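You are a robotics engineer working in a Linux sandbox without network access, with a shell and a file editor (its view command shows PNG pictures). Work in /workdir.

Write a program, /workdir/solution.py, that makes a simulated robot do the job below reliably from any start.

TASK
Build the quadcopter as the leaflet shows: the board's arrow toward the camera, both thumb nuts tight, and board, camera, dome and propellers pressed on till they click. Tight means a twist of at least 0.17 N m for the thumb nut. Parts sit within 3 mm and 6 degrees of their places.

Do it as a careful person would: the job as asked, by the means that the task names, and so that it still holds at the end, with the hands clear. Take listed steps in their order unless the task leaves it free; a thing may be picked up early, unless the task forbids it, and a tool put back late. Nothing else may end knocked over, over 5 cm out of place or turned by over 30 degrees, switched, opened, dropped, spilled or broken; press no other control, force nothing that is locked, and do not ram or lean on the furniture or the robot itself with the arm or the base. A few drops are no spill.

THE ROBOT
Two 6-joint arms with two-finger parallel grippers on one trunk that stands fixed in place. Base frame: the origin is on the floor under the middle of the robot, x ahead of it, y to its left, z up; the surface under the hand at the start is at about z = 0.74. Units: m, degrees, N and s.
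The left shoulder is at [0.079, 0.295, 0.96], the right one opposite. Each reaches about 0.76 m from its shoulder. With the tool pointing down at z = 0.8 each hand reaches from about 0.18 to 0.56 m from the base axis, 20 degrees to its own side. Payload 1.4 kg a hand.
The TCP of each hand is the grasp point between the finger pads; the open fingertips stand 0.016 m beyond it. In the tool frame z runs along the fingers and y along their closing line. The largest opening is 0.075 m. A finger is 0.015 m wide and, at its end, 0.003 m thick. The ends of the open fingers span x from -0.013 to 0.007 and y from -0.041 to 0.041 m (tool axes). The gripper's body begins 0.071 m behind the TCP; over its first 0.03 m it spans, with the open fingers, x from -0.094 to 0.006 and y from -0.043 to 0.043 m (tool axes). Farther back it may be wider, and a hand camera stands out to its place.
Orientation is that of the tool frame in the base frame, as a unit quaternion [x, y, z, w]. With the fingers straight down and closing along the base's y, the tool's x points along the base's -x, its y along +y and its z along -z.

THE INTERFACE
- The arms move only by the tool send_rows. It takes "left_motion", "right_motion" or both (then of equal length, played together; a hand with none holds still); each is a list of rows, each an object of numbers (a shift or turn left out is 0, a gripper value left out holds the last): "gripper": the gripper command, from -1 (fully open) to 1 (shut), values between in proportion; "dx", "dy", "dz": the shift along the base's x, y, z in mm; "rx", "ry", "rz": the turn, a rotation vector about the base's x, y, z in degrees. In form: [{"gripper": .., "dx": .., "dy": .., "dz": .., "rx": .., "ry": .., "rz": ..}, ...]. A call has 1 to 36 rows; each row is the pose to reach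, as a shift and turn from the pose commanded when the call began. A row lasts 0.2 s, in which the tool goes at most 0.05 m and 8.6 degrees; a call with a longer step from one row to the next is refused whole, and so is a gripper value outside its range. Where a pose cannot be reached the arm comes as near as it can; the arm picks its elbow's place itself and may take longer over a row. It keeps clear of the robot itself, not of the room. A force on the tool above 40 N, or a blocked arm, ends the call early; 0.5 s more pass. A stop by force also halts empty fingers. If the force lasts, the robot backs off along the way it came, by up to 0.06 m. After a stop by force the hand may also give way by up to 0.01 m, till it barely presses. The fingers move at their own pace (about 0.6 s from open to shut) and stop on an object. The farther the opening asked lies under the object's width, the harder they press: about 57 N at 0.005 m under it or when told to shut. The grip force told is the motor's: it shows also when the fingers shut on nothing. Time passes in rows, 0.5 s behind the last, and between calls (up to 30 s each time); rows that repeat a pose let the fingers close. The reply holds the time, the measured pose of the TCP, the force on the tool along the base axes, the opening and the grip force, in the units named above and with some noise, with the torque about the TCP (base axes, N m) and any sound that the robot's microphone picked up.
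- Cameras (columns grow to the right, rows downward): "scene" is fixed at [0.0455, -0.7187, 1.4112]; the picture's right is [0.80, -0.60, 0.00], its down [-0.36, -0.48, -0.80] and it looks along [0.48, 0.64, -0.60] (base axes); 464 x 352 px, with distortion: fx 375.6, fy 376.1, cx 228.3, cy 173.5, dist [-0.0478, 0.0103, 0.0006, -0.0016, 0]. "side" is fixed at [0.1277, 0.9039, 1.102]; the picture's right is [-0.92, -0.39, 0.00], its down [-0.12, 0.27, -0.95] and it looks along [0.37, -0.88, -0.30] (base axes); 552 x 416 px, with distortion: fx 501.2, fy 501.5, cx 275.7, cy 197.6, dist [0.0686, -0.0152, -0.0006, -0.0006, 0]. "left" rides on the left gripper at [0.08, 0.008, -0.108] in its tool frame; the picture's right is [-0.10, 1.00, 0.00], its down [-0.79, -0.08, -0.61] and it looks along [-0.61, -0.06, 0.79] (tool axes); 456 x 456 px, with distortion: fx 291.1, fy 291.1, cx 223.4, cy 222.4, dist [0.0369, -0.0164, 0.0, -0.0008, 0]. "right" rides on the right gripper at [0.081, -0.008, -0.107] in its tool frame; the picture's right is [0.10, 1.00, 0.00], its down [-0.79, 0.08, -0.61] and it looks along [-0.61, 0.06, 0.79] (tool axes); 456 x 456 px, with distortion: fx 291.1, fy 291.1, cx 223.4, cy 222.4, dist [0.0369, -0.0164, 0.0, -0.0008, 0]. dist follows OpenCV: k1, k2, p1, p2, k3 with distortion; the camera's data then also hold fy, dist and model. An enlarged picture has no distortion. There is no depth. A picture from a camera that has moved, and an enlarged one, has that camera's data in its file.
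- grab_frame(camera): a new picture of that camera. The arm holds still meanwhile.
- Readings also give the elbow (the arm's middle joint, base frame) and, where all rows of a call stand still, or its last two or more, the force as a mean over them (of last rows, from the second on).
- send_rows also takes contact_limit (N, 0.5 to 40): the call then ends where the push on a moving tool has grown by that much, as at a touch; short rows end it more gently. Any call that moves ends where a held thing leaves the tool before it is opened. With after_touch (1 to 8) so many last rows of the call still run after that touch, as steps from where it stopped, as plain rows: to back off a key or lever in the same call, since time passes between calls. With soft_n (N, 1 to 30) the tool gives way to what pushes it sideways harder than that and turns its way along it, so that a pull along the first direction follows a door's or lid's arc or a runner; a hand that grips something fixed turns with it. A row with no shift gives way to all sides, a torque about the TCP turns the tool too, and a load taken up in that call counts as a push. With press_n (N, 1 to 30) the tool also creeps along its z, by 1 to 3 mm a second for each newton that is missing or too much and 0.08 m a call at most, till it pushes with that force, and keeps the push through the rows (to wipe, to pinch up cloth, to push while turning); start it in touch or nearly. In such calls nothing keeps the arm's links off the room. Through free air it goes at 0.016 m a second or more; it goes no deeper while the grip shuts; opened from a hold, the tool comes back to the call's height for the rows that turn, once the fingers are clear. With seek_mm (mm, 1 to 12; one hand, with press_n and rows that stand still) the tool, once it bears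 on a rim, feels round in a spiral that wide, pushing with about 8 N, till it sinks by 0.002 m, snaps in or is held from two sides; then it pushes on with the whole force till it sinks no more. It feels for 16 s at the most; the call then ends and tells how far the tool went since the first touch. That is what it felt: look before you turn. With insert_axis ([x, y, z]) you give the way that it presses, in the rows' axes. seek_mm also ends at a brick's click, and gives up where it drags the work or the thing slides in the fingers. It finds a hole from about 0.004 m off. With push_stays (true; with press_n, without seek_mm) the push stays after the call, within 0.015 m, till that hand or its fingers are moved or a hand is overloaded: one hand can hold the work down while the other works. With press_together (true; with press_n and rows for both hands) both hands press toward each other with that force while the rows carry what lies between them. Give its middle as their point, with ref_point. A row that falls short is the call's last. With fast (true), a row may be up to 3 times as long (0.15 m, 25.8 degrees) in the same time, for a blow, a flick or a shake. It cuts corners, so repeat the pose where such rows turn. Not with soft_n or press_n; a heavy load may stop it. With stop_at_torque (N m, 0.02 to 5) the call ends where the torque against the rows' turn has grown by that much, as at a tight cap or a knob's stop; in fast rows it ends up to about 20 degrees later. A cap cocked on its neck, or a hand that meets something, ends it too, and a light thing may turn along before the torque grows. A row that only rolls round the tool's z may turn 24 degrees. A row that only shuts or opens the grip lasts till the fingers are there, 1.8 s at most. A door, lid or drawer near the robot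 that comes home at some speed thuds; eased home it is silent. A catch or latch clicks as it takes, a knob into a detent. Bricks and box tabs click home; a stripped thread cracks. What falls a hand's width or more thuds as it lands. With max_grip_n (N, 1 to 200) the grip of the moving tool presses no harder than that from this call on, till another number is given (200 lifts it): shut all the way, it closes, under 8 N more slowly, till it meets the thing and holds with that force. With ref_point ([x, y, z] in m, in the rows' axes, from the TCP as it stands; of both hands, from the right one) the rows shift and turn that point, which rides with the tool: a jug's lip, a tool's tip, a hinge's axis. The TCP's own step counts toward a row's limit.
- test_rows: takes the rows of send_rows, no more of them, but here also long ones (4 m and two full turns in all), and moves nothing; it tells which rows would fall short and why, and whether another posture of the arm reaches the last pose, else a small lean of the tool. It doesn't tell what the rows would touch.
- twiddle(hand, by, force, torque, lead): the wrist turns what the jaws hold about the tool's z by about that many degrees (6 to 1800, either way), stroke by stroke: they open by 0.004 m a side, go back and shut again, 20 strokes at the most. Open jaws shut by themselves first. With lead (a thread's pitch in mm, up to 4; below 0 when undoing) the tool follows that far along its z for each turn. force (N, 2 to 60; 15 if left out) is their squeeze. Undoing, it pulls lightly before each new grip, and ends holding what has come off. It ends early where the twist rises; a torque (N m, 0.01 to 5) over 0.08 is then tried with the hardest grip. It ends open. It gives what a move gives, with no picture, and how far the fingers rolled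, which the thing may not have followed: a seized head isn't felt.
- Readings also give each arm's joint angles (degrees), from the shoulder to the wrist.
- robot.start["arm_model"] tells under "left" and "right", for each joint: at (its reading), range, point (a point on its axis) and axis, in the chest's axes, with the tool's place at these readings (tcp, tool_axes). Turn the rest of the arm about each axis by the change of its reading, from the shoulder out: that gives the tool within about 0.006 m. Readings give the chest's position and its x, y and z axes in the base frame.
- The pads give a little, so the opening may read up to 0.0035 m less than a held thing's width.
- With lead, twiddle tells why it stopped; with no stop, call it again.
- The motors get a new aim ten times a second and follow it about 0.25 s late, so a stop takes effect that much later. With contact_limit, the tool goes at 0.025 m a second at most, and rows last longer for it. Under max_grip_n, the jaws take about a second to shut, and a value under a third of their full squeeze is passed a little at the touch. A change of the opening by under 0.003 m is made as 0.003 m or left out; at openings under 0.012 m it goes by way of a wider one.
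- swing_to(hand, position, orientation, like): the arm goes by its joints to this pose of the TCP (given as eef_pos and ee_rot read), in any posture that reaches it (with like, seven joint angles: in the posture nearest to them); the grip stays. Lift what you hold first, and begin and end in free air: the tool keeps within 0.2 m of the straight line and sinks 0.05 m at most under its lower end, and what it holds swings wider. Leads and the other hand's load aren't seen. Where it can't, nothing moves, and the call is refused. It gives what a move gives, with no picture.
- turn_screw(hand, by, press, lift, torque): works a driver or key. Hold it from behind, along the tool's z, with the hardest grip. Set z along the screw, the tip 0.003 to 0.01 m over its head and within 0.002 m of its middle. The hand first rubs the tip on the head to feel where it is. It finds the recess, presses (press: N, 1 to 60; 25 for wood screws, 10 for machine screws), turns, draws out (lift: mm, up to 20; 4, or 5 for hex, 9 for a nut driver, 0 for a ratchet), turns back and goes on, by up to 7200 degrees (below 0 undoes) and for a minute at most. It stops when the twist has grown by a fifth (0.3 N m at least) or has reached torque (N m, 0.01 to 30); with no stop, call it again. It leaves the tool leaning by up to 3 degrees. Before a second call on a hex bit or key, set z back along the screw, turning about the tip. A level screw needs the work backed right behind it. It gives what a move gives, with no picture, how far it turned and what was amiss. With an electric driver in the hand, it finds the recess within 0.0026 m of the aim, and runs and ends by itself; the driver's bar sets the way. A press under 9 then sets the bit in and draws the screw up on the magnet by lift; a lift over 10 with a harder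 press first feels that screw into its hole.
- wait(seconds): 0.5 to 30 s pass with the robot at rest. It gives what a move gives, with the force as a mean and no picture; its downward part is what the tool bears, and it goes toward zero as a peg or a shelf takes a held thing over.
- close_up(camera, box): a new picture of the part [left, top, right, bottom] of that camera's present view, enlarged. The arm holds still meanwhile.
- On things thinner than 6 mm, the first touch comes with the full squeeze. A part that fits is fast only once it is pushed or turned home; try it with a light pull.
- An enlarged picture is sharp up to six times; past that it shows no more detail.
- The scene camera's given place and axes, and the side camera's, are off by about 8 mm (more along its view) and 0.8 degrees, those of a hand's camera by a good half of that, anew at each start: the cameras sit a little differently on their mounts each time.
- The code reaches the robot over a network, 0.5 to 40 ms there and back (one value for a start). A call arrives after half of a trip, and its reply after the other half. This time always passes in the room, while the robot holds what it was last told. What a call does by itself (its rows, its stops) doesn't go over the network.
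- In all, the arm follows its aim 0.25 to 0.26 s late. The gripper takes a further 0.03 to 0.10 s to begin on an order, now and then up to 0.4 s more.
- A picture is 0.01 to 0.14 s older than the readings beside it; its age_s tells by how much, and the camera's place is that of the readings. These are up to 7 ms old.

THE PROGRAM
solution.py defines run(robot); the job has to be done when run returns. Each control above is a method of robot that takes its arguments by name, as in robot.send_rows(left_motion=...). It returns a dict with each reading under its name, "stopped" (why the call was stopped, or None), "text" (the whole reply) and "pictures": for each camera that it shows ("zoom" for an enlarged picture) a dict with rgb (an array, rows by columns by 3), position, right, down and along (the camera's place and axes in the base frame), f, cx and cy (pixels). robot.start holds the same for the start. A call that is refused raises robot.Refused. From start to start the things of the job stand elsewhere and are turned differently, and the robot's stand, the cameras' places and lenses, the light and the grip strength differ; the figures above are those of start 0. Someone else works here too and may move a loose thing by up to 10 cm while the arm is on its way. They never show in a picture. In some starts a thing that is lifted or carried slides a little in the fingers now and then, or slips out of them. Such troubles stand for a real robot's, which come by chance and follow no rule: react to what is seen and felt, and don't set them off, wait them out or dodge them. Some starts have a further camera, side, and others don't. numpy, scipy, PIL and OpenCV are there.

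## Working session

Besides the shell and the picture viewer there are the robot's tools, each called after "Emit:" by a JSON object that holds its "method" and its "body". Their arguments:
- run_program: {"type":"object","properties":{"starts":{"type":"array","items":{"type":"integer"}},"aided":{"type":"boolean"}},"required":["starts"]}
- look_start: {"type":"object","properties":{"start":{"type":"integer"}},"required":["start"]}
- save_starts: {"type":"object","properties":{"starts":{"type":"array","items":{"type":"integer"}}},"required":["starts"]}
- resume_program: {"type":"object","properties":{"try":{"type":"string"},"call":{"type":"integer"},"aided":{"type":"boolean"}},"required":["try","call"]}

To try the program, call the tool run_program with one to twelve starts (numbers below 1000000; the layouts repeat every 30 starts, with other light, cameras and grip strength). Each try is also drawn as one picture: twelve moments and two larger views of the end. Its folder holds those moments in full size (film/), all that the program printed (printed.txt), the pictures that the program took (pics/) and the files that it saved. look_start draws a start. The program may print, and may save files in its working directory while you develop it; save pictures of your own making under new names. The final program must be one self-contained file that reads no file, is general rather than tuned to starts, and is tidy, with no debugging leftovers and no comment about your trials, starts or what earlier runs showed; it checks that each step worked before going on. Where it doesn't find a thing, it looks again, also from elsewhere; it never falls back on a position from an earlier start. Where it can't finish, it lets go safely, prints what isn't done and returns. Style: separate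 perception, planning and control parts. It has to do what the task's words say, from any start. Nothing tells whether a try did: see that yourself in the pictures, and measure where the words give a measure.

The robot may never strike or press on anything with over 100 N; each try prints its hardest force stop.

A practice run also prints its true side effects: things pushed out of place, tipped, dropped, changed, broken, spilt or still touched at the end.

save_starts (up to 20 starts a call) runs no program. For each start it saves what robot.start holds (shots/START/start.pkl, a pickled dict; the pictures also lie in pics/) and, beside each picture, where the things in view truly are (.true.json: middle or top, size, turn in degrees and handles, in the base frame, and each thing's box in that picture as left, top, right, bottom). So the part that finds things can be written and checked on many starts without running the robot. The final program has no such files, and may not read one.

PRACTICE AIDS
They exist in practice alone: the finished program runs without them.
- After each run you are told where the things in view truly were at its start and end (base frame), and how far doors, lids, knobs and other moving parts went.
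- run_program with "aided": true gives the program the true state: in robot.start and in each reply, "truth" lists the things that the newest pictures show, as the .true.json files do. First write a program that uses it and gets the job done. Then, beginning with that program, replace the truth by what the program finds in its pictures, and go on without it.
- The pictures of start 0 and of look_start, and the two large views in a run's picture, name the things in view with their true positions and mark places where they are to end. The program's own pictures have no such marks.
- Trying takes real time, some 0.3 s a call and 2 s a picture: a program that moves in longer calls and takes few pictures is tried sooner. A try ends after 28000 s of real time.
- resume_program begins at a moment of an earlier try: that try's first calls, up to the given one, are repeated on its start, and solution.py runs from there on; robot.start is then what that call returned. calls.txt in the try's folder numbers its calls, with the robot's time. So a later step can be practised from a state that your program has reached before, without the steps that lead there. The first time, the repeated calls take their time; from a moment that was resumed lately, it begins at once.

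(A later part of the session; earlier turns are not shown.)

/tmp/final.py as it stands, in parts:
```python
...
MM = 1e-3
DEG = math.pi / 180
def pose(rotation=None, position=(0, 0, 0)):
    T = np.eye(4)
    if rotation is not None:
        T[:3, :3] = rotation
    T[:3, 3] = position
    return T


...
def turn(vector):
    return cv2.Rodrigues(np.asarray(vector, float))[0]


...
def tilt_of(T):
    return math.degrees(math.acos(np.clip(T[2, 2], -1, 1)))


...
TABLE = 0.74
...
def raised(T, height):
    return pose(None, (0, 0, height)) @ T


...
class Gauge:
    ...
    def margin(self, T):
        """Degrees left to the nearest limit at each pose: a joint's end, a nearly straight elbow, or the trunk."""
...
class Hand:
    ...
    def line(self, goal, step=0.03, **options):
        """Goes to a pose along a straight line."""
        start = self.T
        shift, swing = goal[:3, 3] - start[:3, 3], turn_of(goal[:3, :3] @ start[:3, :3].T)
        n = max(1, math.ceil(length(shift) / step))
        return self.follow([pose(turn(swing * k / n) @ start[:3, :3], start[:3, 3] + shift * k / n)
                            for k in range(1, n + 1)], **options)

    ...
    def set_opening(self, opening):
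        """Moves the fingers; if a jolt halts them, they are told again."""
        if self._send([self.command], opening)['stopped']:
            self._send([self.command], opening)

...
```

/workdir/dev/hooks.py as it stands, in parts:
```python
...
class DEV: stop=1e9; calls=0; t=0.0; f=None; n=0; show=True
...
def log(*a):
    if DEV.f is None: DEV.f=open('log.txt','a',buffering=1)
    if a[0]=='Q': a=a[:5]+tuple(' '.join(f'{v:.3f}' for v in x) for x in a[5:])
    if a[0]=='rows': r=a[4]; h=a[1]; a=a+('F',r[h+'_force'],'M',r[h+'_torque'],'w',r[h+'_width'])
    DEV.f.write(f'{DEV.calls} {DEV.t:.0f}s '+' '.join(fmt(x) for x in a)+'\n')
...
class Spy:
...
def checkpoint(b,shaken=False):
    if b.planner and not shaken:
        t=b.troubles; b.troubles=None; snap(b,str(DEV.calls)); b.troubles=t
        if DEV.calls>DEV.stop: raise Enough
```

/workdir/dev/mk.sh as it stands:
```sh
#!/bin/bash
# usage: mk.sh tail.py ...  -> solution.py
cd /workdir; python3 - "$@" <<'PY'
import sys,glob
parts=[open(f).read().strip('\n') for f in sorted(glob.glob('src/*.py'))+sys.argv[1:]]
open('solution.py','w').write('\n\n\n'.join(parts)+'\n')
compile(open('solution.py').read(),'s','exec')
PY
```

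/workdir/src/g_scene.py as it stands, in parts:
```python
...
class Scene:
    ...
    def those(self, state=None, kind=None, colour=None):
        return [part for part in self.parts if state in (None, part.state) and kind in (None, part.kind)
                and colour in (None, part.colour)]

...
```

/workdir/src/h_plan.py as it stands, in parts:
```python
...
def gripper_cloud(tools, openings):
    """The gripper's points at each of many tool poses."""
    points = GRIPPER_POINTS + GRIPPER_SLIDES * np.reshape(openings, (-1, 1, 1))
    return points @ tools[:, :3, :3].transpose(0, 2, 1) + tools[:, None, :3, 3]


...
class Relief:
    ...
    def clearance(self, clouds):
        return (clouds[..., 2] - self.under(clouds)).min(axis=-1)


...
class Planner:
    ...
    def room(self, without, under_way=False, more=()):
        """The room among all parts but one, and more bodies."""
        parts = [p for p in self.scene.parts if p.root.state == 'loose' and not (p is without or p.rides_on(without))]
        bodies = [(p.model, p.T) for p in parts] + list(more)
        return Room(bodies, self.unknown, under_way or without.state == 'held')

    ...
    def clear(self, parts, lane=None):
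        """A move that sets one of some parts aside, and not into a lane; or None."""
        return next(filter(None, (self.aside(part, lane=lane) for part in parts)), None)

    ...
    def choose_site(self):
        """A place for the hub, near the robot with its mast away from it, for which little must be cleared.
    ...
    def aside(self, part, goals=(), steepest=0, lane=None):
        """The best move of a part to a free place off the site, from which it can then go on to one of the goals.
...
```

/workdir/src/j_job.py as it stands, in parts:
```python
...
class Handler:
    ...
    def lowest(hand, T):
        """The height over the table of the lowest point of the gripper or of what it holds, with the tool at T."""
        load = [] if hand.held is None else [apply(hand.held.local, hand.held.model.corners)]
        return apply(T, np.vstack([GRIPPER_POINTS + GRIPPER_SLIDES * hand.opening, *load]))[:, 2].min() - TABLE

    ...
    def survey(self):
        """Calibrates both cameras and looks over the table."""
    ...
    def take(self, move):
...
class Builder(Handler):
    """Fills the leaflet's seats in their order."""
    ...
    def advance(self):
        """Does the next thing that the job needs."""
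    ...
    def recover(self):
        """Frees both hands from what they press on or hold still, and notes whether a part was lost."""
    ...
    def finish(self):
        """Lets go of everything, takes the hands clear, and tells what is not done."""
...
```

```bash
cd /workdir; export OMP_NUM_THREADS=1; grep -H "thud" runs/04[4568]_*/log.txt | cut -c1-200; for d in runs/04[4568]_*; do awk -v d=$(basename $d) '$3=="MOVE"{m=$4" "$5} $3=="gripped"{g=$1} /left the tool/{printf "%s %s %s after-grip=%d rows=%s in-row=%s\n", d,$1,m,$1-g,$5,gensub(/.*stopped in row ([0-9]+).*/,"\\1",1)}' $d/log.txt; done
```

```text
runs/044_start173/log.txt:389 385s rows right 1 {} stopped=None  right joints allow a turn about the tool's z of=[130.0, -110.0] heard=thud F [-1.5, -1.3, 0.0] M [-0.04, -0.02, 0.02] w 0.03
044_start136 969 blue prop after-grip=19 rows=2 in-row=2
044_start137 287 white arm after-grip=1 rows=3 in-row=3
044_start141 86 grey hub after-grip=1 rows=3 in-row=3
044_start141 187 teal battery after-grip=1 rows=3 in-row=3
044_start150 890 yellow guard after-grip=1 rows=3 in-row=3
044_start150 1027 blue prop after-grip=23 rows=2 in-row=2
045_start161 1010 teal battery after-grip=1 rows=3 in-row=3
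045_start162 1091 teal battery after-grip=3 rows=7 in-row=5
045_start187 391 red arm after-grip=1 rows=3 in-row=3
045_start187 506 black plate after-grip=1 rows=3 in-row=3
045_start203 406 white arm after-grip=1 rows=3 in-row=3
046_start165 523 grey hub after-grip=1 rows=3 in-row=3
046_start166 3580 teal battery after-grip=1 rows=3 in-row=3
046_start166 3637 teal battery after-grip=1 rows=3 in-row=3
046_start171 3492 orange prop after-grip=84 rows=2 in-row=2
046_start177 1615 white arm after-grip=1 rows=3 in-row=3
048_start179 891 yellow guard after-grip=1 rows=3 in-row=3
048_start181 1153 teal battery after-grip=1 rows=3 in-row=3
048_start182 339 red arm after-grip=1 rows=3 in-row=3
048_start184 1090 blue prop after-grip=20 rows=2 in-row=2
```

```bash
cd /workdir; cat > dev/x_drop.py <<'E'
def run(robot):
    b=Builder(Spy(robot)); b.survey(); P=b.planner; P.choose_site(); sc=b.scene
    rng=np.random.default_rng(int(abs(sc.hub.T[0,3]*1e5))); checkpoint(b)
    kinds=['arm','arm']+list(rng.permutation(['nut','prop','battery','dome','camera','board','guard'])[:3]); rng.shuffle(kinds)
    for kind in kinds:
        ps=[p for p in sc.those('loose',kind) if not p.askew]; rng.shuffle(ps)
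        m=next(filter(None,(P.aside(p) for p in ps)),None)
        if m is None: continue
        h,p=m.hand,m.part; story=[]
        try:
            b.take(m)
            for _ in range(40):
                a=rng.uniform(0,6.28); T=pose(turn(np.array([np.cos(a),np.sin(a),0])*rng.uniform(20,45)*DEG*(.3 if kind=='guard' else 1))@h.T[:3,:3],h.T[:3,3])
                T=raised(T,.045-b.lowest(h,T))
                if h.gauge.margin(T)>5 and h.gauge.margin(raised(T,.05))>5 and P.room(p).margins[1].clearance(gripper_cloud(T[None],.07))[0]>0.003: 
                    h.line(raised(T,.05)); h.line(T); break
            h.set_opening(h.opening+.02)
        except b.troubles as e: story.append(f'!{e}')
        log('DROPPED',p); c0=DEV.calls; shaken=True
        for n in range(8):
            try:
                if shaken: shaken=False; b.recover()
                if not any(q.state=='held' or q.askew or (q.state=='unseen' and not q.sought) for q in sc.parts): break
                if not sc.those('unseen') and not sc.those('held') and not P.clear([q for q in sc.parts if q.askew]): story.append('NOPLAN'); break
                b.advance(); story.append(' '.join(f'{q.kind}:{tilt_of(q.T):.0f}/{(q.T[2,3]-TABLE)/MM:.0f}' for q in sc.parts if q.askew) or 'ok')
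            except b.troubles as e: story.append(f'!{e}'); log('SETBACK',e); shaken=True
            checkpoint(b,shaken)
        print(p,c0,DEV.calls,story,'LEFT:',[str(q) for q in sc.parts if q.askew or q.state=='unseen'])
        if any(q.askew or q.state!='loose' for q in sc.parts): break
    b.left_to_do=lambda:[]
    b.finish()
E
dev/mk.sh dev/hooks.py dev/xl.py dev/x_drop.py
```

```text
(no output)
```

Emit:
{"method": "run_program", "body": {"starts": [301,303,305,307,309,311,313,315,317,319], "aided": true}}

```text
start 301: the program ran to its end; ended at 282 s after 284 calls; force stops 0; side effects: none; picture: runs/049_start301/film.png
truly, at the start (base frame, m): quadcopter hub middle [0.455, -0.007, 0.773], turned -76.0 degrees; motor arm middle [0.413, -0.27, 0.765], turned -89.0 degrees; rotor guard middle [0.568, -0.235, 0.754], turned -81.0 degrees; motor arm middle [0.277, 0.347, 0.765], turned -48.0 degrees; rotor guard middle [0.522, 0.197, 0.754], turned 154.0 degrees; motor arm middle [0.399, 0.174, 0.765], turned 110.0 degrees; rotor guard middle [0.576, 0.336, 0.754], turned 97.0 degrees; motor arm middle [0.343, -0.421, 0.765], turned 6.0 degrees; rotor guard middle [0.597, -0.371, 0.754], turned -84.0 degrees; top plate middle [0.44, -0.15, 0.748], turned 0.0 degrees; flight battery middle [0.605, -0.102, 0.755], turned -87.0 degrees; kit propeller middle [0.312, -0.329, 0.748], turned -23.0 degrees; kit propeller middle [0.399, 0.308, 0.748], turned 9.0 degrees; kit propeller middle [0.416, 0.381, 0.748], turned 6.0 degrees; kit propeller middle [0.311, -0.216, 0.748], turned 124.0 degrees; control board middle [0.314, 0.063, 0.745], turned 84.0 degrees
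truly, at the end (base frame, m): quadcopter hub middle [0.455, -0.007, 0.773], turned -76.0 degrees; motor arm middle [0.454, -0.287, 0.765], turned -74.0 degrees; rotor guard middle [0.568, -0.235, 0.754], turned -81.0 degrees; motor arm middle [0.277, 0.347, 0.765], turned -48.0 degrees; rotor guard middle [0.522, 0.198, 0.754], turned 149.0 degrees; motor arm middle [0.349, 0.208, 0.765], turned -30.0 degrees; rotor guard middle [0.576, 0.336, 0.754], turned 97.0 degrees; motor arm middle [0.343, -0.421, 0.765], turned 6.0 degrees; rotor guard middle [0.597, -0.371, 0.754], turned -84.0 degrees; top plate middle [0.44, -0.15, 0.748], turned 0.0 degrees; flight battery middle [0.605, -0.102, 0.755], turned -87.0 degrees; kit propeller middle [0.312, -0.329, 0.748], turned -23.0 degrees; kit propeller middle [0.403, 0.342, 0.748], turned 16.0 degrees; kit propeller middle [0.416, 0.381, 0.748], turned 6.0 degrees; kit propeller middle [0.311, -0.216, 0.748], turned 124.0 degrees; control board middle [0.314, 0.063, 0.745], turned 84.0 degrees
yellow guard 91 95 ['ok'] LEFT: []
white arm 108 134 ['arm:90/18', 'ok'] LEFT: []
red camera 148 244 ['camera:90/11', 'camera:90/13 nut:90/13', 'nut:90/12', 'camera:90/21 nut:90/12', 'nut:90/12', 'ok', 'nut:90/13', 'ok'] LEFT: []
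red arm 257 262 ['ok'] LEFT: []
blue prop 276 283 ['prop:97/12', '!the blue prop does not lie as planned', 'NOPLAN'] LEFT: ['blue prop']

start 303: the program ran to its end; ended at 122 s after 144 calls; force stops 0; side effects: none; picture: runs/049_start303/film.png
truly, at the start (base frame, m): quadcopter hub middle [0.482, 0.038, 0.773], turned -95.0 degrees; motor arm middle [0.373, -0.203, 0.765], turned 152.0 degrees; rotor guard middle [0.66, -0.21, 0.754], turned -93.0 degrees; motor arm middle [0.401, 0.292, 0.765], turned 92.0 degrees; rotor guard middle [0.579, 0.253, 0.754], turned 64.0 degrees; motor arm middle [0.47, 0.287, 0.765], turned 90.0 degrees; rotor guard middle [0.617, 0.398, 0.754], turned 84.0 degrees; motor arm middle [0.476, -0.225, 0.765], turned -78.0 degrees; rotor guard middle [0.62, -0.355, 0.754], turned 42.0 degrees; top plate middle [0.49, -0.1, 0.748], turned 0.0 degrees; flight battery middle [0.444, 0.192, 0.755], turned -78.0 degrees; kit propeller middle [0.341, -0.346, 0.748], turned -38.0 degrees; kit propeller middle [0.446, 0.414, 0.748], turned 17.0 degrees; kit propeller middle [0.336, 0.266, 0.748], turned 83.0 degrees; kit propeller middle [0.474, -0.367, 0.748], turned 8.0 degrees; control board middle [0.364, 0.012, 0.745], turned 148.0 degrees
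truly, at the end (base frame, m): quadcopter hub middle [0.482, 0.038, 0.773], turned -95.0 degrees; motor arm middle [0.371, -0.212, 0.765], turned 160.0 degrees; rotor guard middle [0.66, -0.21, 0.754], turned -93.0 degrees; motor arm middle [0.394, 0.291, 0.765], turned 87.0 degrees; rotor guard middle [0.586, 0.159, 0.754], turned 59.0 degrees; motor arm middle [0.435, 0.26, 0.758], turned 113.0 degrees; rotor guard middle [0.617, 0.398, 0.754], turned 84.0 degrees; motor arm middle [0.476, -0.225, 0.765], turned -78.0 degrees; rotor guard middle [0.62, -0.355, 0.754], turned 42.0 degrees; top plate middle [0.49, -0.1, 0.748], turned 0.0 degrees; flight battery middle [0.44, 0.188, 0.755], turned -86.0 degrees; kit propeller middle [0.341, -0.346, 0.748], turned -38.0 degrees; kit propeller middle [0.446, 0.414, 0.748], turned 17.0 degrees; kit propeller middle [0.336, 0.266, 0.748], turned 83.0 degrees; kit propeller middle [0.474, -0.367, 0.748], turned 8.0 degrees; control board middle [0.364, 0.012, 0.745], turned 148.0 degrees
red arm 97 102 ['ok'] LEFT: []
teal battery 116 120 ['ok'] LEFT: []
yellow guard 125 125 ['!the yellow guard does not lie as planned'] LEFT: []
white arm 138 143 ['arm:83/16', 'NOPLAN'] LEFT: ['white arm']

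start 305: the program ran to its end; ended at 198 s after 213 calls; force stops 0; side effects: none; picture: runs/049_start305/film.png
truly, at the start (base frame, m): quadcopter hub middle [0.45, -0.015, 0.773], turned -90.0 degrees; motor arm middle [0.314, -0.292, 0.765], turned -125.0 degrees; rotor guard middle [0.539, -0.169, 0.754], turned -147.0 degrees; motor arm middle [0.293, 0.314, 0.765], turned -8.0 degrees; rotor guard middle [0.59, 0.215, 0.754], turned 85.0 degrees; motor arm middle [0.375, 0.138, 0.765], turned -61.0 degrees; rotor guard middle [0.546, 0.347, 0.754], turned 77.0 degrees; motor arm middle [0.418, -0.284, 0.765], turned -97.0 degrees; rotor guard middle [0.576, -0.386, 0.754], turned -92.0 degrees; top plate middle [0.295, 0.001, 0.748], turned 9.0 degrees; flight battery middle [0.577, 0.084, 0.755], turned -49.0 degrees; kit propeller middle [0.534, -0.288, 0.748], turned 10.0 degrees; kit propeller middle [0.423, 0.352, 0.748], turned -73.0 degrees; kit propeller middle [0.302, 0.378, 0.748], turned -169.0 degrees; kit propeller middle [0.308, -0.163, 0.748], turned 179.0 degrees; control board middle [0.255, 0.216, 0.745], turned 9.0 degrees
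truly, at the end (base frame, m): quadcopter hub middle [0.45, -0.015, 0.773], turned -90.0 degrees; motor arm middle [0.358, -0.229, 0.765], turned -123.0 degrees; rotor guard middle [0.539, -0.169, 0.754], turned -147.0 degrees; motor arm middle [0.293, 0.314, 0.765], turned -8.0 degrees; rotor guard middle [0.59, 0.215, 0.754], turned 85.0 degrees; motor arm middle [0.375, 0.138, 0.765], turned -61.0 degrees; rotor guard middle [0.546, 0.347, 0.754], turned 77.0 degrees; motor arm middle [0.408, -0.264, 0.765], turned -79.0 degrees; rotor guard middle [0.576, -0.386, 0.754], turned -92.0 degrees; top plate middle [0.295, 0.001, 0.748], turned 9.0 degrees; flight battery middle [0.571, 0.074, 0.755], turned -15.0 degrees; kit propeller middle [0.534, -0.288, 0.748], turned 10.0 degrees; kit propeller middle [0.423, 0.352, 0.748], turned -73.0 degrees; kit propeller middle [0.302, 0.378, 0.748], turned -169.0 degrees; kit propeller middle [0.308, -0.163, 0.748], turned 179.0 degrees; control board middle [0.273, 0.201, 0.745], turned 30.0 degrees
red arm 94 98 ['ok'] LEFT: []
purple nut 111 159 ['nut:180/21', 'ok', 'nut:90/14', 'ok'] LEFT: []
teal battery 176 180 ['ok'] LEFT: []
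green board 193 197 ['ok'] LEFT: []
white arm 207 212 ['!the right hand was stopped', 'ok'] LEFT: []

start 307: the program ran to its end; ended at 192 s after 208 calls; force stops 0; side effects: none; picture: runs/049_start307/film.png
truly, at the start (base frame, m): quadcopter hub middle [0.516, 0.001, 0.773], turned -3.0 degrees; motor arm middle [0.344, -0.304, 0.765], turned 28.0 degrees; rotor guard middle [0.584, -0.249, 0.754], turned -88.0 degrees; motor arm middle [0.4, 0.151, 0.765], turned 104.0 degrees; rotor guard middle [0.618, 0.225, 0.754], turned 93.0 degrees; motor arm middle [0.479, 0.231, 0.765], turned 94.0 degrees; rotor guard middle [0.599, 0.338, 0.754], turned 89.0 degrees; motor arm middle [0.468, -0.265, 0.765], turned -85.0 degrees; rotor guard middle [0.542, -0.411, 0.754], turned 69.0 degrees; top plate middle [0.501, -0.148, 0.748], turned 0.0 degrees; flight battery middle [0.665, 0.088, 0.755], turned -172.0 degrees; kit propeller middle [0.355, -0.39, 0.748], turned 160.0 degrees; kit propeller middle [0.365, 0.301, 0.748], turned -156.0 degrees; kit propeller middle [0.468, 0.357, 0.748], turned -3.0 degrees; kit propeller middle [0.769, -0.384, 0.748], turned -99.0 degrees; control board middle [0.372, 0.055, 0.745], turned 71.0 degrees
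truly, at the end (base frame, m): quadcopter hub middle [0.516, 0.001, 0.773], turned -3.0 degrees; motor arm middle [0.334, -0.339, 0.765], turned 42.0 degrees; rotor guard middle [0.587, -0.247, 0.754], turned -88.0 degrees; motor arm middle [0.4, 0.151, 0.765], turned 104.0 degrees; rotor guard middle [0.618, 0.225, 0.754], turned 93.0 degrees; motor arm middle [0.479, 0.231, 0.765], turned 94.0 degrees; rotor guard middle [0.599, 0.338, 0.754], turned 89.0 degrees; motor arm middle [0.447, -0.3, 0.765], turned 24.0 degrees; rotor guard middle [0.542, -0.411, 0.754], turned 69.0 degrees; top plate middle [0.501, -0.148, 0.748], turned 0.0 degrees; flight battery middle [0.665, 0.088, 0.755], turned -172.0 degrees; kit propeller middle [0.355, -0.39, 0.748], turned 160.0 degrees; kit propeller middle [0.365, 0.301, 0.748], turned -156.0 degrees; kit propeller middle [0.468, 0.357, 0.748], turned -3.0 degrees; kit propeller middle [0.769, -0.384, 0.748], turned -99.0 degrees; control board middle [0.356, 0.009, 0.745], turned 140.0 degrees
white arm 89 112 ['arm:90/21', 'ok'] LEFT: []
green board 126 130 ['ok'] LEFT: []
purple nut 145 191 ['nut:180/21', 'ok', 'nut:90/13', 'ok'] LEFT: []
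red arm 203 207 ['ok'] LEFT: []

start 309: the program ran to its end; ended at 188 s after 195 calls; force stops 0; side effects: none; picture: runs/049_start309/film.png
truly, at the start (base frame, m): quadcopter hub middle [0.497, 0.059, 0.773], turned -106.0 degrees; motor arm middle [0.33, -0.231, 0.765], turned 43.0 degrees; rotor guard middle [0.668, -0.179, 0.754], turned -71.0 degrees; motor arm middle [0.407, 0.241, 0.765], turned 82.0 degrees; rotor guard middle [0.599, 0.27, 0.754], turned 76.0 degrees; motor arm middle [0.484, 0.22, 0.765], turned 93.0 degrees; rotor guard middle [0.578, 0.392, 0.754], turned 90.0 degrees; motor arm middle [0.48, -0.25, 0.765], turned -100.0 degrees; rotor guard middle [0.72, -0.324, 0.754], turned 166.0 degrees; top plate middle [0.511, -0.093, 0.748], turned -6.0 degrees; flight battery middle [0.34, 0.098, 0.755], turned -56.0 degrees; kit propeller middle [0.379, -0.365, 0.748], turned 178.0 degrees; kit propeller middle [0.302, 0.265, 0.748], turned 172.0 degrees; kit propeller middle [0.339, 0.429, 0.748], turned 1.0 degrees; kit propeller middle [0.418, -0.278, 0.748], turned 92.0 degrees; control board middle [0.299, 0.347, 0.745], turned 104.0 degrees
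truly, at the end (base frame, m): quadcopter hub middle [0.497, 0.059, 0.773], turned -106.0 degrees; motor arm middle [0.564, -0.282, 0.765], turned -151.0 degrees; rotor guard middle [0.668, -0.179, 0.754], turned -71.0 degrees; motor arm middle [0.407, 0.241, 0.765], turned 82.0 degrees; rotor guard middle [0.599, 0.27, 0.754], turned 76.0 degrees; motor arm middle [0.484, 0.22, 0.765], turned 93.0 degrees; rotor guard middle [0.578, 0.392, 0.754], turned 90.0 degrees; motor arm middle [0.524, -0.196, 0.765], turned -62.0 degrees; rotor guard middle [0.72, -0.324, 0.754], turned 166.0 degrees; top plate middle [0.511, -0.093, 0.748], turned -6.0 degrees; flight battery middle [0.421, 0.376, 0.755], turned 180.0 degrees; kit propeller middle [0.379, -0.365, 0.748], turned 178.0 degrees; kit propeller middle [0.302, 0.265, 0.748], turned 172.0 degrees; kit propeller middle [0.345, 0.443, 0.748], turned 18.0 degrees; kit propeller middle [0.418, -0.278, 0.748], turned 92.0 degrees; control board middle [0.351, 0.312, 0.745], turned 101.0 degrees
green board 81 85 ['!the green board is not where it was', 'ok'] LEFT: []
orange prop 98 102 ['ok'] LEFT: []
teal battery 115 139 ['battery:89/18', 'ok'] LEFT: []
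red arm 153 178 ['arm:90/19', 'ok'] LEFT: []
white arm 190 194 ['ok'] LEFT: []

start 311: the program ran to its end; ended at 200 s after 206 calls; force stops 0; side effects: none; picture: runs/049_start311/film.png
truly, at the start (base frame, m): quadcopter hub middle [0.467, -0.115, 0.773], turned -90.0 degrees; motor arm middle [0.269, -0.342, 0.765], turned -40.0 degrees; rotor guard middle [0.543, -0.354, 0.754], turned -87.0 degrees; motor arm middle [0.39, 0.107, 0.765], turned -179.0 degrees; rotor guard middle [0.577, 0.102, 0.754], turned -156.0 degrees; motor arm middle [0.266, 0.141, 0.765], turned 55.0 degrees; rotor guard middle [0.573, 0.24, 0.754], turned 97.0 degrees; motor arm middle [0.429, -0.377, 0.765], turned -77.0 degrees; rotor guard middle [0.553, -0.475, 0.754], turned -94.0 degrees; top plate middle [0.44, -0.25, 0.748], turned 0.0 degrees; flight battery middle [0.272, -0.215, 0.755], turned 159.0 degrees; kit propeller middle [0.311, -0.437, 0.748], turned -14.0 degrees; kit propeller middle [0.361, 0.002, 0.748], turned 166.0 degrees; kit propeller middle [0.472, 0.077, 0.748], turned -90.0 degrees; kit propeller middle [0.411, -0.503, 0.748], turned 7.0 degrees; control board middle [0.385, 0.226, 0.745], turned 156.0 degrees
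truly, at the end (base frame, m): quadcopter hub middle [0.467, -0.115, 0.773], turned -90.0 degrees; motor arm middle [0.473, 0.208, 0.765], turned 155.0 degrees; rotor guard middle [0.543, -0.354, 0.754], turned -87.0 degrees; motor arm middle [0.39, 0.107, 0.765], turned -179.0 degrees; rotor guard middle [0.577, 0.102, 0.754], turned -156.0 degrees; motor arm middle [0.266, 0.141, 0.765], turned 55.0 degrees; rotor guard middle [0.573, 0.24, 0.754], turned 97.0 degrees; motor arm middle [0.395, -0.401, 0.765], turned -122.0 degrees; rotor guard middle [0.553, -0.475, 0.754], turned -94.0 degrees; top plate middle [0.44, -0.25, 0.748], turned 0.0 degrees; flight battery middle [0.272, -0.215, 0.755], turned 159.0 degrees; kit propeller middle [0.311, -0.437, 0.748], turned -14.0 degrees; kit propeller middle [0.398, 0.03, 0.748], turned -174.0 degrees; kit propeller middle [0.472, 0.077, 0.748], turned -90.0 degrees; kit propeller middle [0.411, -0.503, 0.748], turned 7.0 degrees; control board middle [0.387, 0.217, 0.745], turned 170.0 degrees
green board 88 92 ['ok'] LEFT: []
blue prop 105 109 ['ok'] LEFT: []
red camera 124 148 ['camera:90/11', 'ok'] LEFT: []
red arm 161 186 ['arm:90/17', 'ok'] LEFT: []
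white arm 199 205 ['ok'] LEFT: []

start 313: the program ran to its end; ended at 173 s after 183 calls; force stops 0; side effects: none; picture: runs/049_start313/film.png
truly, at the start (base frame, m): quadcopter hub middle [0.533, 0.03, 0.773], turned -92.0 degrees; motor arm middle [0.32, -0.214, 0.765], turned 142.0 degrees; rotor guard middle [0.632, -0.156, 0.754], turned -85.0 degrees; motor arm middle [0.366, 0.087, 0.765], turned 47.0 degrees; rotor guard middle [0.596, 0.194, 0.754], turned 71.0 degrees; motor arm middle [0.46, 0.3, 0.765], turned -132.0 degrees; rotor guard middle [0.703, 0.355, 0.754], turned 90.0 degrees; motor arm middle [0.441, -0.24, 0.765], turned -97.0 degrees; rotor guard middle [0.583, -0.289, 0.754], turned -70.0 degrees; top plate middle [0.459, -0.12, 0.748], turned -3.0 degrees; flight battery middle [0.331, 0.336, 0.755], turned 5.0 degrees; kit propeller middle [0.356, -0.334, 0.748], turned 99.0 degrees; kit propeller middle [0.546, 0.411, 0.748], turned 12.0 degrees; kit propeller middle [0.324, 0.422, 0.748], turned -178.0 degrees; kit propeller middle [0.446, -0.361, 0.748], turned 9.0 degrees; control board middle [0.435, 0.209, 0.745], turned -91.0 degrees
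truly, at the end (base frame, m): quadcopter hub middle [0.533, 0.03, 0.773], turned -92.0 degrees; motor arm middle [0.375, -0.23, 0.765], turned 172.0 degrees; rotor guard middle [0.631, -0.168, 0.754], turned -84.0 degrees; motor arm middle [0.522, 0.277, 0.765], turned 49.0 degrees; rotor guard middle [0.596, 0.194, 0.754], turned 71.0 degrees; motor arm middle [0.46, 0.3, 0.765], turned -132.0 degrees; rotor guard middle [0.703, 0.355, 0.754], turned 90.0 degrees; motor arm middle [0.441, -0.24, 0.765], turned -97.0 degrees; rotor guard middle [0.583, -0.289, 0.754], turned -70.0 degrees; top plate middle [0.459, -0.12, 0.748], turned -3.0 degrees; flight battery middle [0.337, 0.33, 0.755], turned -2.0 degrees; kit propeller middle [0.356, -0.334, 0.748], turned 99.0 degrees; kit propeller middle [0.546, 0.411, 0.748], turned 12.0 degrees; kit propeller middle [0.324, 0.422, 0.748], turned -178.0 degrees; kit propeller middle [0.434, -0.348, 0.748], turned 4.0 degrees; control board middle [0.435, 0.209, 0.745], turned -91.0 degrees
blue prop 86 90 ['ok'] LEFT: []
red arm 103 108 ['ok'] LEFT: []
teal battery 122 126 ['ok'] LEFT: []
red arm 139 163 ['arm:89/19', 'ok'] LEFT: []
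yellow guard 178 182 ['ok'] LEFT: []

start 315: the program ran to its end; ended at 199 s after 210 calls; force stops 0; side effects: none; picture: runs/049_start315/film.png
truly, at the start (base frame, m): quadcopter hub middle [0.54, -0.061, 0.773], turned 77.0 degrees; motor arm middle [0.351, -0.306, 0.765], turned 115.0 degrees; rotor guard middle [0.585, -0.292, 0.754], turned -90.0 degrees; motor arm middle [0.367, 0.088, 0.765], turned 162.0 degrees; rotor guard middle [0.574, 0.165, 0.754], turned 2.0 degrees; motor arm middle [0.484, 0.213, 0.765], turned 91.0 degrees; rotor guard middle [0.58, 0.291, 0.754], turned 90.0 degrees; motor arm middle [0.443, -0.328, 0.765], turned -85.0 degrees; rotor guard middle [0.773, -0.375, 0.754], turned -158.0 degrees; top plate middle [0.49, -0.2, 0.748], turned 0.0 degrees; flight battery middle [0.525, 0.064, 0.755], turned -84.0 degrees; kit propeller middle [0.421, -0.431, 0.748], turned -1.0 degrees; kit propeller middle [0.333, 0.23, 0.748], turned -171.0 degrees; kit propeller middle [0.418, 0.311, 0.748], turned -9.0 degrees; kit propeller middle [0.327, -0.179, 0.748], turned -57.0 degrees; control board middle [0.31, -0.058, 0.745], turned -109.0 degrees
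truly, at the end (base frame, m): quadcopter hub middle [0.54, -0.061, 0.773], turned 77.0 degrees; motor arm middle [0.351, -0.306, 0.765], turned 115.0 degrees; rotor guard middle [0.585, -0.292, 0.754], turned -90.0 degrees; motor arm middle [0.413, 0.122, 0.765], turned -151.0 degrees; rotor guard middle [0.574, 0.164, 0.754], turned 2.0 degrees; motor arm middle [0.435, 0.233, 0.765], turned 143.0 degrees; rotor guard middle [0.58, 0.291, 0.754], turned 90.0 degrees; motor arm middle [0.443, -0.328, 0.765], turned -85.0 degrees; rotor guard middle [0.773, -0.375, 0.754], turned -158.0 degrees; top plate middle [0.49, -0.2, 0.748], turned 0.0 degrees; flight battery middle [0.525, 0.064, 0.755], turned -84.0 degrees; kit propeller middle [0.413, -0.483, 0.748], turned -27.0 degrees; kit propeller middle [0.333, 0.23, 0.748], turned -171.0 degrees; kit propeller middle [0.418, 0.311, 0.748], turned -9.0 degrees; kit propeller middle [0.327, -0.179, 0.748], turned -57.0 degrees; control board middle [0.301, -0.048, 0.745], turned -110.0 degrees
white arm 87 134 ['arm:89/19', 'ok', 'arm:91/16', 'ok'] LEFT: []
red arm 147 152 ['ok'] LEFT: []
red camera 166 175 ['ok', 'ok'] LEFT: []
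green board 188 192 ['ok'] LEFT: []
orange prop 205 209 ['ok'] LEFT: []

start 317: the program ran to its end; ended at 190 s after 203 calls; force stops 0; side effects: none; picture: runs/049_start317/film.png
truly, at the start (base frame, m): quadcopter hub middle [0.5, -0.015, 0.773], turned -90.0 degrees; motor arm middle [0.329, -0.239, 0.765], turned -151.0 degrees; rotor guard middle [0.62, -0.234, 0.754], turned -77.0 degrees; motor arm middle [0.397, 0.229, 0.765], turned 78.0 degrees; rotor guard middle [0.594, 0.22, 0.754], turned 87.0 degrees; motor arm middle [0.469, 0.22, 0.765], turned 91.0 degrees; rotor guard middle [0.609, 0.346, 0.754], turned 75.0 degrees; motor arm middle [0.466, -0.274, 0.765], turned 97.0 degrees; rotor guard middle [0.641, -0.38, 0.754], turned 128.0 degrees; top plate middle [0.49, -0.15, 0.748], turned 0.0 degrees; flight battery middle [0.536, 0.112, 0.755], turned 120.0 degrees; kit propeller middle [0.297, -0.019, 0.748], turned -103.0 degrees; kit propeller middle [0.46, 0.359, 0.748], turned 27.0 degrees; kit propeller middle [0.323, 0.29, 0.748], turned 88.0 degrees; kit propeller middle [0.372, -0.344, 0.748], turned 19.0 degrees; control board middle [0.309, 0.172, 0.745], turned -79.0 degrees
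truly, at the end (base frame, m): quadcopter hub middle [0.5, -0.015, 0.773], turned -90.0 degrees; motor arm middle [0.479, -0.36, 0.765], turned -143.0 degrees; rotor guard middle [0.62, -0.234, 0.754], turned -77.0 degrees; motor arm middle [0.397, 0.229, 0.765], turned 78.0 degrees; rotor guard middle [0.624, 0.208, 0.754], turned 90.0 degrees; motor arm middle [0.499, 0.258, 0.765], turned 138.0 degrees; rotor guard middle [0.609, 0.346, 0.754], turned 75.0 degrees; motor arm middle [0.466, -0.274, 0.765], turned 97.0 degrees; rotor guard middle [0.641, -0.38, 0.754], turned 128.0 degrees; top plate middle [0.49, -0.15, 0.748], turned 0.0 degrees; flight battery middle [0.564, 0.125, 0.755], turned 132.0 degrees; kit propeller middle [0.297, -0.019, 0.748], turned -103.0 degrees; kit propeller middle [0.46, 0.359, 0.748], turned 27.0 degrees; kit propeller middle [0.323, 0.29, 0.748], turned 88.0 degrees; kit propeller middle [0.372, -0.344, 0.748], turned 19.0 degrees; control board middle [0.309, 0.172, 0.745], turned -79.0 degrees
red arm 90 115 ['arm:90/20', 'ok'] LEFT: []
white dome 128 133 ['ok'] LEFT: []
teal battery 147 151 ['ok'] LEFT: []
red camera 158 162 ['!the red camera is not where it was', 'ok'] LEFT: []
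white arm 176 202 ['arm:89/20', 'ok'] LEFT: []

start 319: the program ran to its end; ended at 200 s after 202 calls; force stops 0; side effects: none; picture: runs/049_start319/film.png
truly, at the start (base frame, m): quadcopter hub middle [0.505, -0.065, 0.773], turned -93.0 degrees; motor arm middle [0.354, -0.286, 0.765], turned -16.0 degrees; rotor guard middle [0.624, -0.293, 0.754], turned -90.0 degrees; motor arm middle [0.353, 0.166, 0.765], turned 113.0 degrees; rotor guard middle [0.606, 0.083, 0.754], turned 97.0 degrees; motor arm middle [0.473, 0.178, 0.765], turned 99.0 degrees; rotor guard middle [0.598, 0.232, 0.754], turned 111.0 degrees; motor arm middle [0.458, -0.325, 0.765], turned -96.0 degrees; rotor guard middle [0.619, -0.412, 0.754], turned -178.0 degrees; top plate middle [0.49, -0.2, 0.748], turned 0.0 degrees; flight battery middle [0.337, 0.041, 0.755], turned 90.0 degrees; kit propeller middle [0.436, -0.408, 0.748], turned -4.0 degrees; kit propeller middle [0.472, 0.305, 0.748], turned 65.0 degrees; kit propeller middle [0.342, 0.309, 0.748], turned -178.0 degrees; kit propeller middle [0.431, -0.464, 0.748], turned -1.0 degrees; control board middle [0.386, -0.095, 0.745], turned -121.0 degrees
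truly, at the end (base frame, m): quadcopter hub middle [0.505, -0.065, 0.773], turned -93.0 degrees; motor arm middle [0.354, -0.286, 0.765], turned -16.0 degrees; rotor guard middle [0.624, -0.293, 0.754], turned -90.0 degrees; motor arm middle [0.4, 0.22, 0.765], turned 115.0 degrees; rotor guard middle [0.606, 0.083, 0.754], turned 97.0 degrees; motor arm middle [0.497, 0.214, 0.765], turned 52.0 degrees; rotor guard middle [0.65, 0.238, 0.754], turned 126.0 degrees; motor arm middle [0.458, -0.325, 0.765], turned -96.0 degrees; rotor guard middle [0.619, -0.412, 0.754], turned -178.0 degrees; top plate middle [0.49, -0.2, 0.748], turned 0.0 degrees; flight battery middle [0.347, 0.029, 0.755], turned 82.0 degrees; kit propeller middle [0.436, -0.408, 0.748], turned -4.0 degrees; kit propeller middle [0.472, 0.305, 0.748], turned 65.0 degrees; kit propeller middle [0.342, 0.309, 0.748], turned -178.0 degrees; kit propeller middle [0.431, -0.464, 0.748], turned -1.0 degrees; control board middle [0.446, -0.049, 0.76], turned -13.0 degrees
red arm 80 84 ['!the red arm is not where it was', 'ok'] LEFT: []
red camera 98 126 ['camera:90/11', 'ok'] LEFT: []
teal battery 140 144 ['ok'] LEFT: []
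white arm 157 183 ['arm:89/20', 'ok'] LEFT: []
green board 197 201 ['board:180/27', 'NOPLAN'] LEFT: ['green board']
```

```bash
cd /workdir; ls; wc -l src/*; ls runs | tail -15
```

```text
dev
pics
runs
shots
solution.py
src
start0
v
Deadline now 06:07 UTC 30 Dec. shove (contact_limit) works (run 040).
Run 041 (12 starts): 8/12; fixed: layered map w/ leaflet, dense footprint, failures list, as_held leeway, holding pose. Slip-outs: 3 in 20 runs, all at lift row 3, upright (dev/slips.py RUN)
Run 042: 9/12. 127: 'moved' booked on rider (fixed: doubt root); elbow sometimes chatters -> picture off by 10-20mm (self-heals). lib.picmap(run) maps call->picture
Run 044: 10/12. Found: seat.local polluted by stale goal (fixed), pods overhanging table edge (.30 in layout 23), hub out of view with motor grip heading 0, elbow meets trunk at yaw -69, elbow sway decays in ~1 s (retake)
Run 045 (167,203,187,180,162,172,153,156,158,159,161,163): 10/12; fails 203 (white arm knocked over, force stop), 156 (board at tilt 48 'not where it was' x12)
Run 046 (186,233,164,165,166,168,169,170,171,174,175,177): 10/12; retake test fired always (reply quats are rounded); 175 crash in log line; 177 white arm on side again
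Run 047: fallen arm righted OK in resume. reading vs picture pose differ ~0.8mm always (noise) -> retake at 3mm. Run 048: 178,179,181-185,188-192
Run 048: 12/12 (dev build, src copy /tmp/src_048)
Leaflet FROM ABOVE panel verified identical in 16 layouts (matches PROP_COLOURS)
   109 src/a_geom.py
   172 src/b_solid.py
   122 src/c_parts.py
   181 src/d_fit.py
   125 src/e_kin.py
   139 src/f_belief.py
   368 src/g_scene.py
   583 src/h_plan.py
   161 src/i_hand.py
   540 src/j_job.py
     8 src/k_run.py
  2508 total
048_start188
048_start189
048_start190
048_start191
048_start192
049_start301
049_start303
049_start305
049_start307
049_start309
049_start311
049_start313
049_start315
049_start317
049_start319
```

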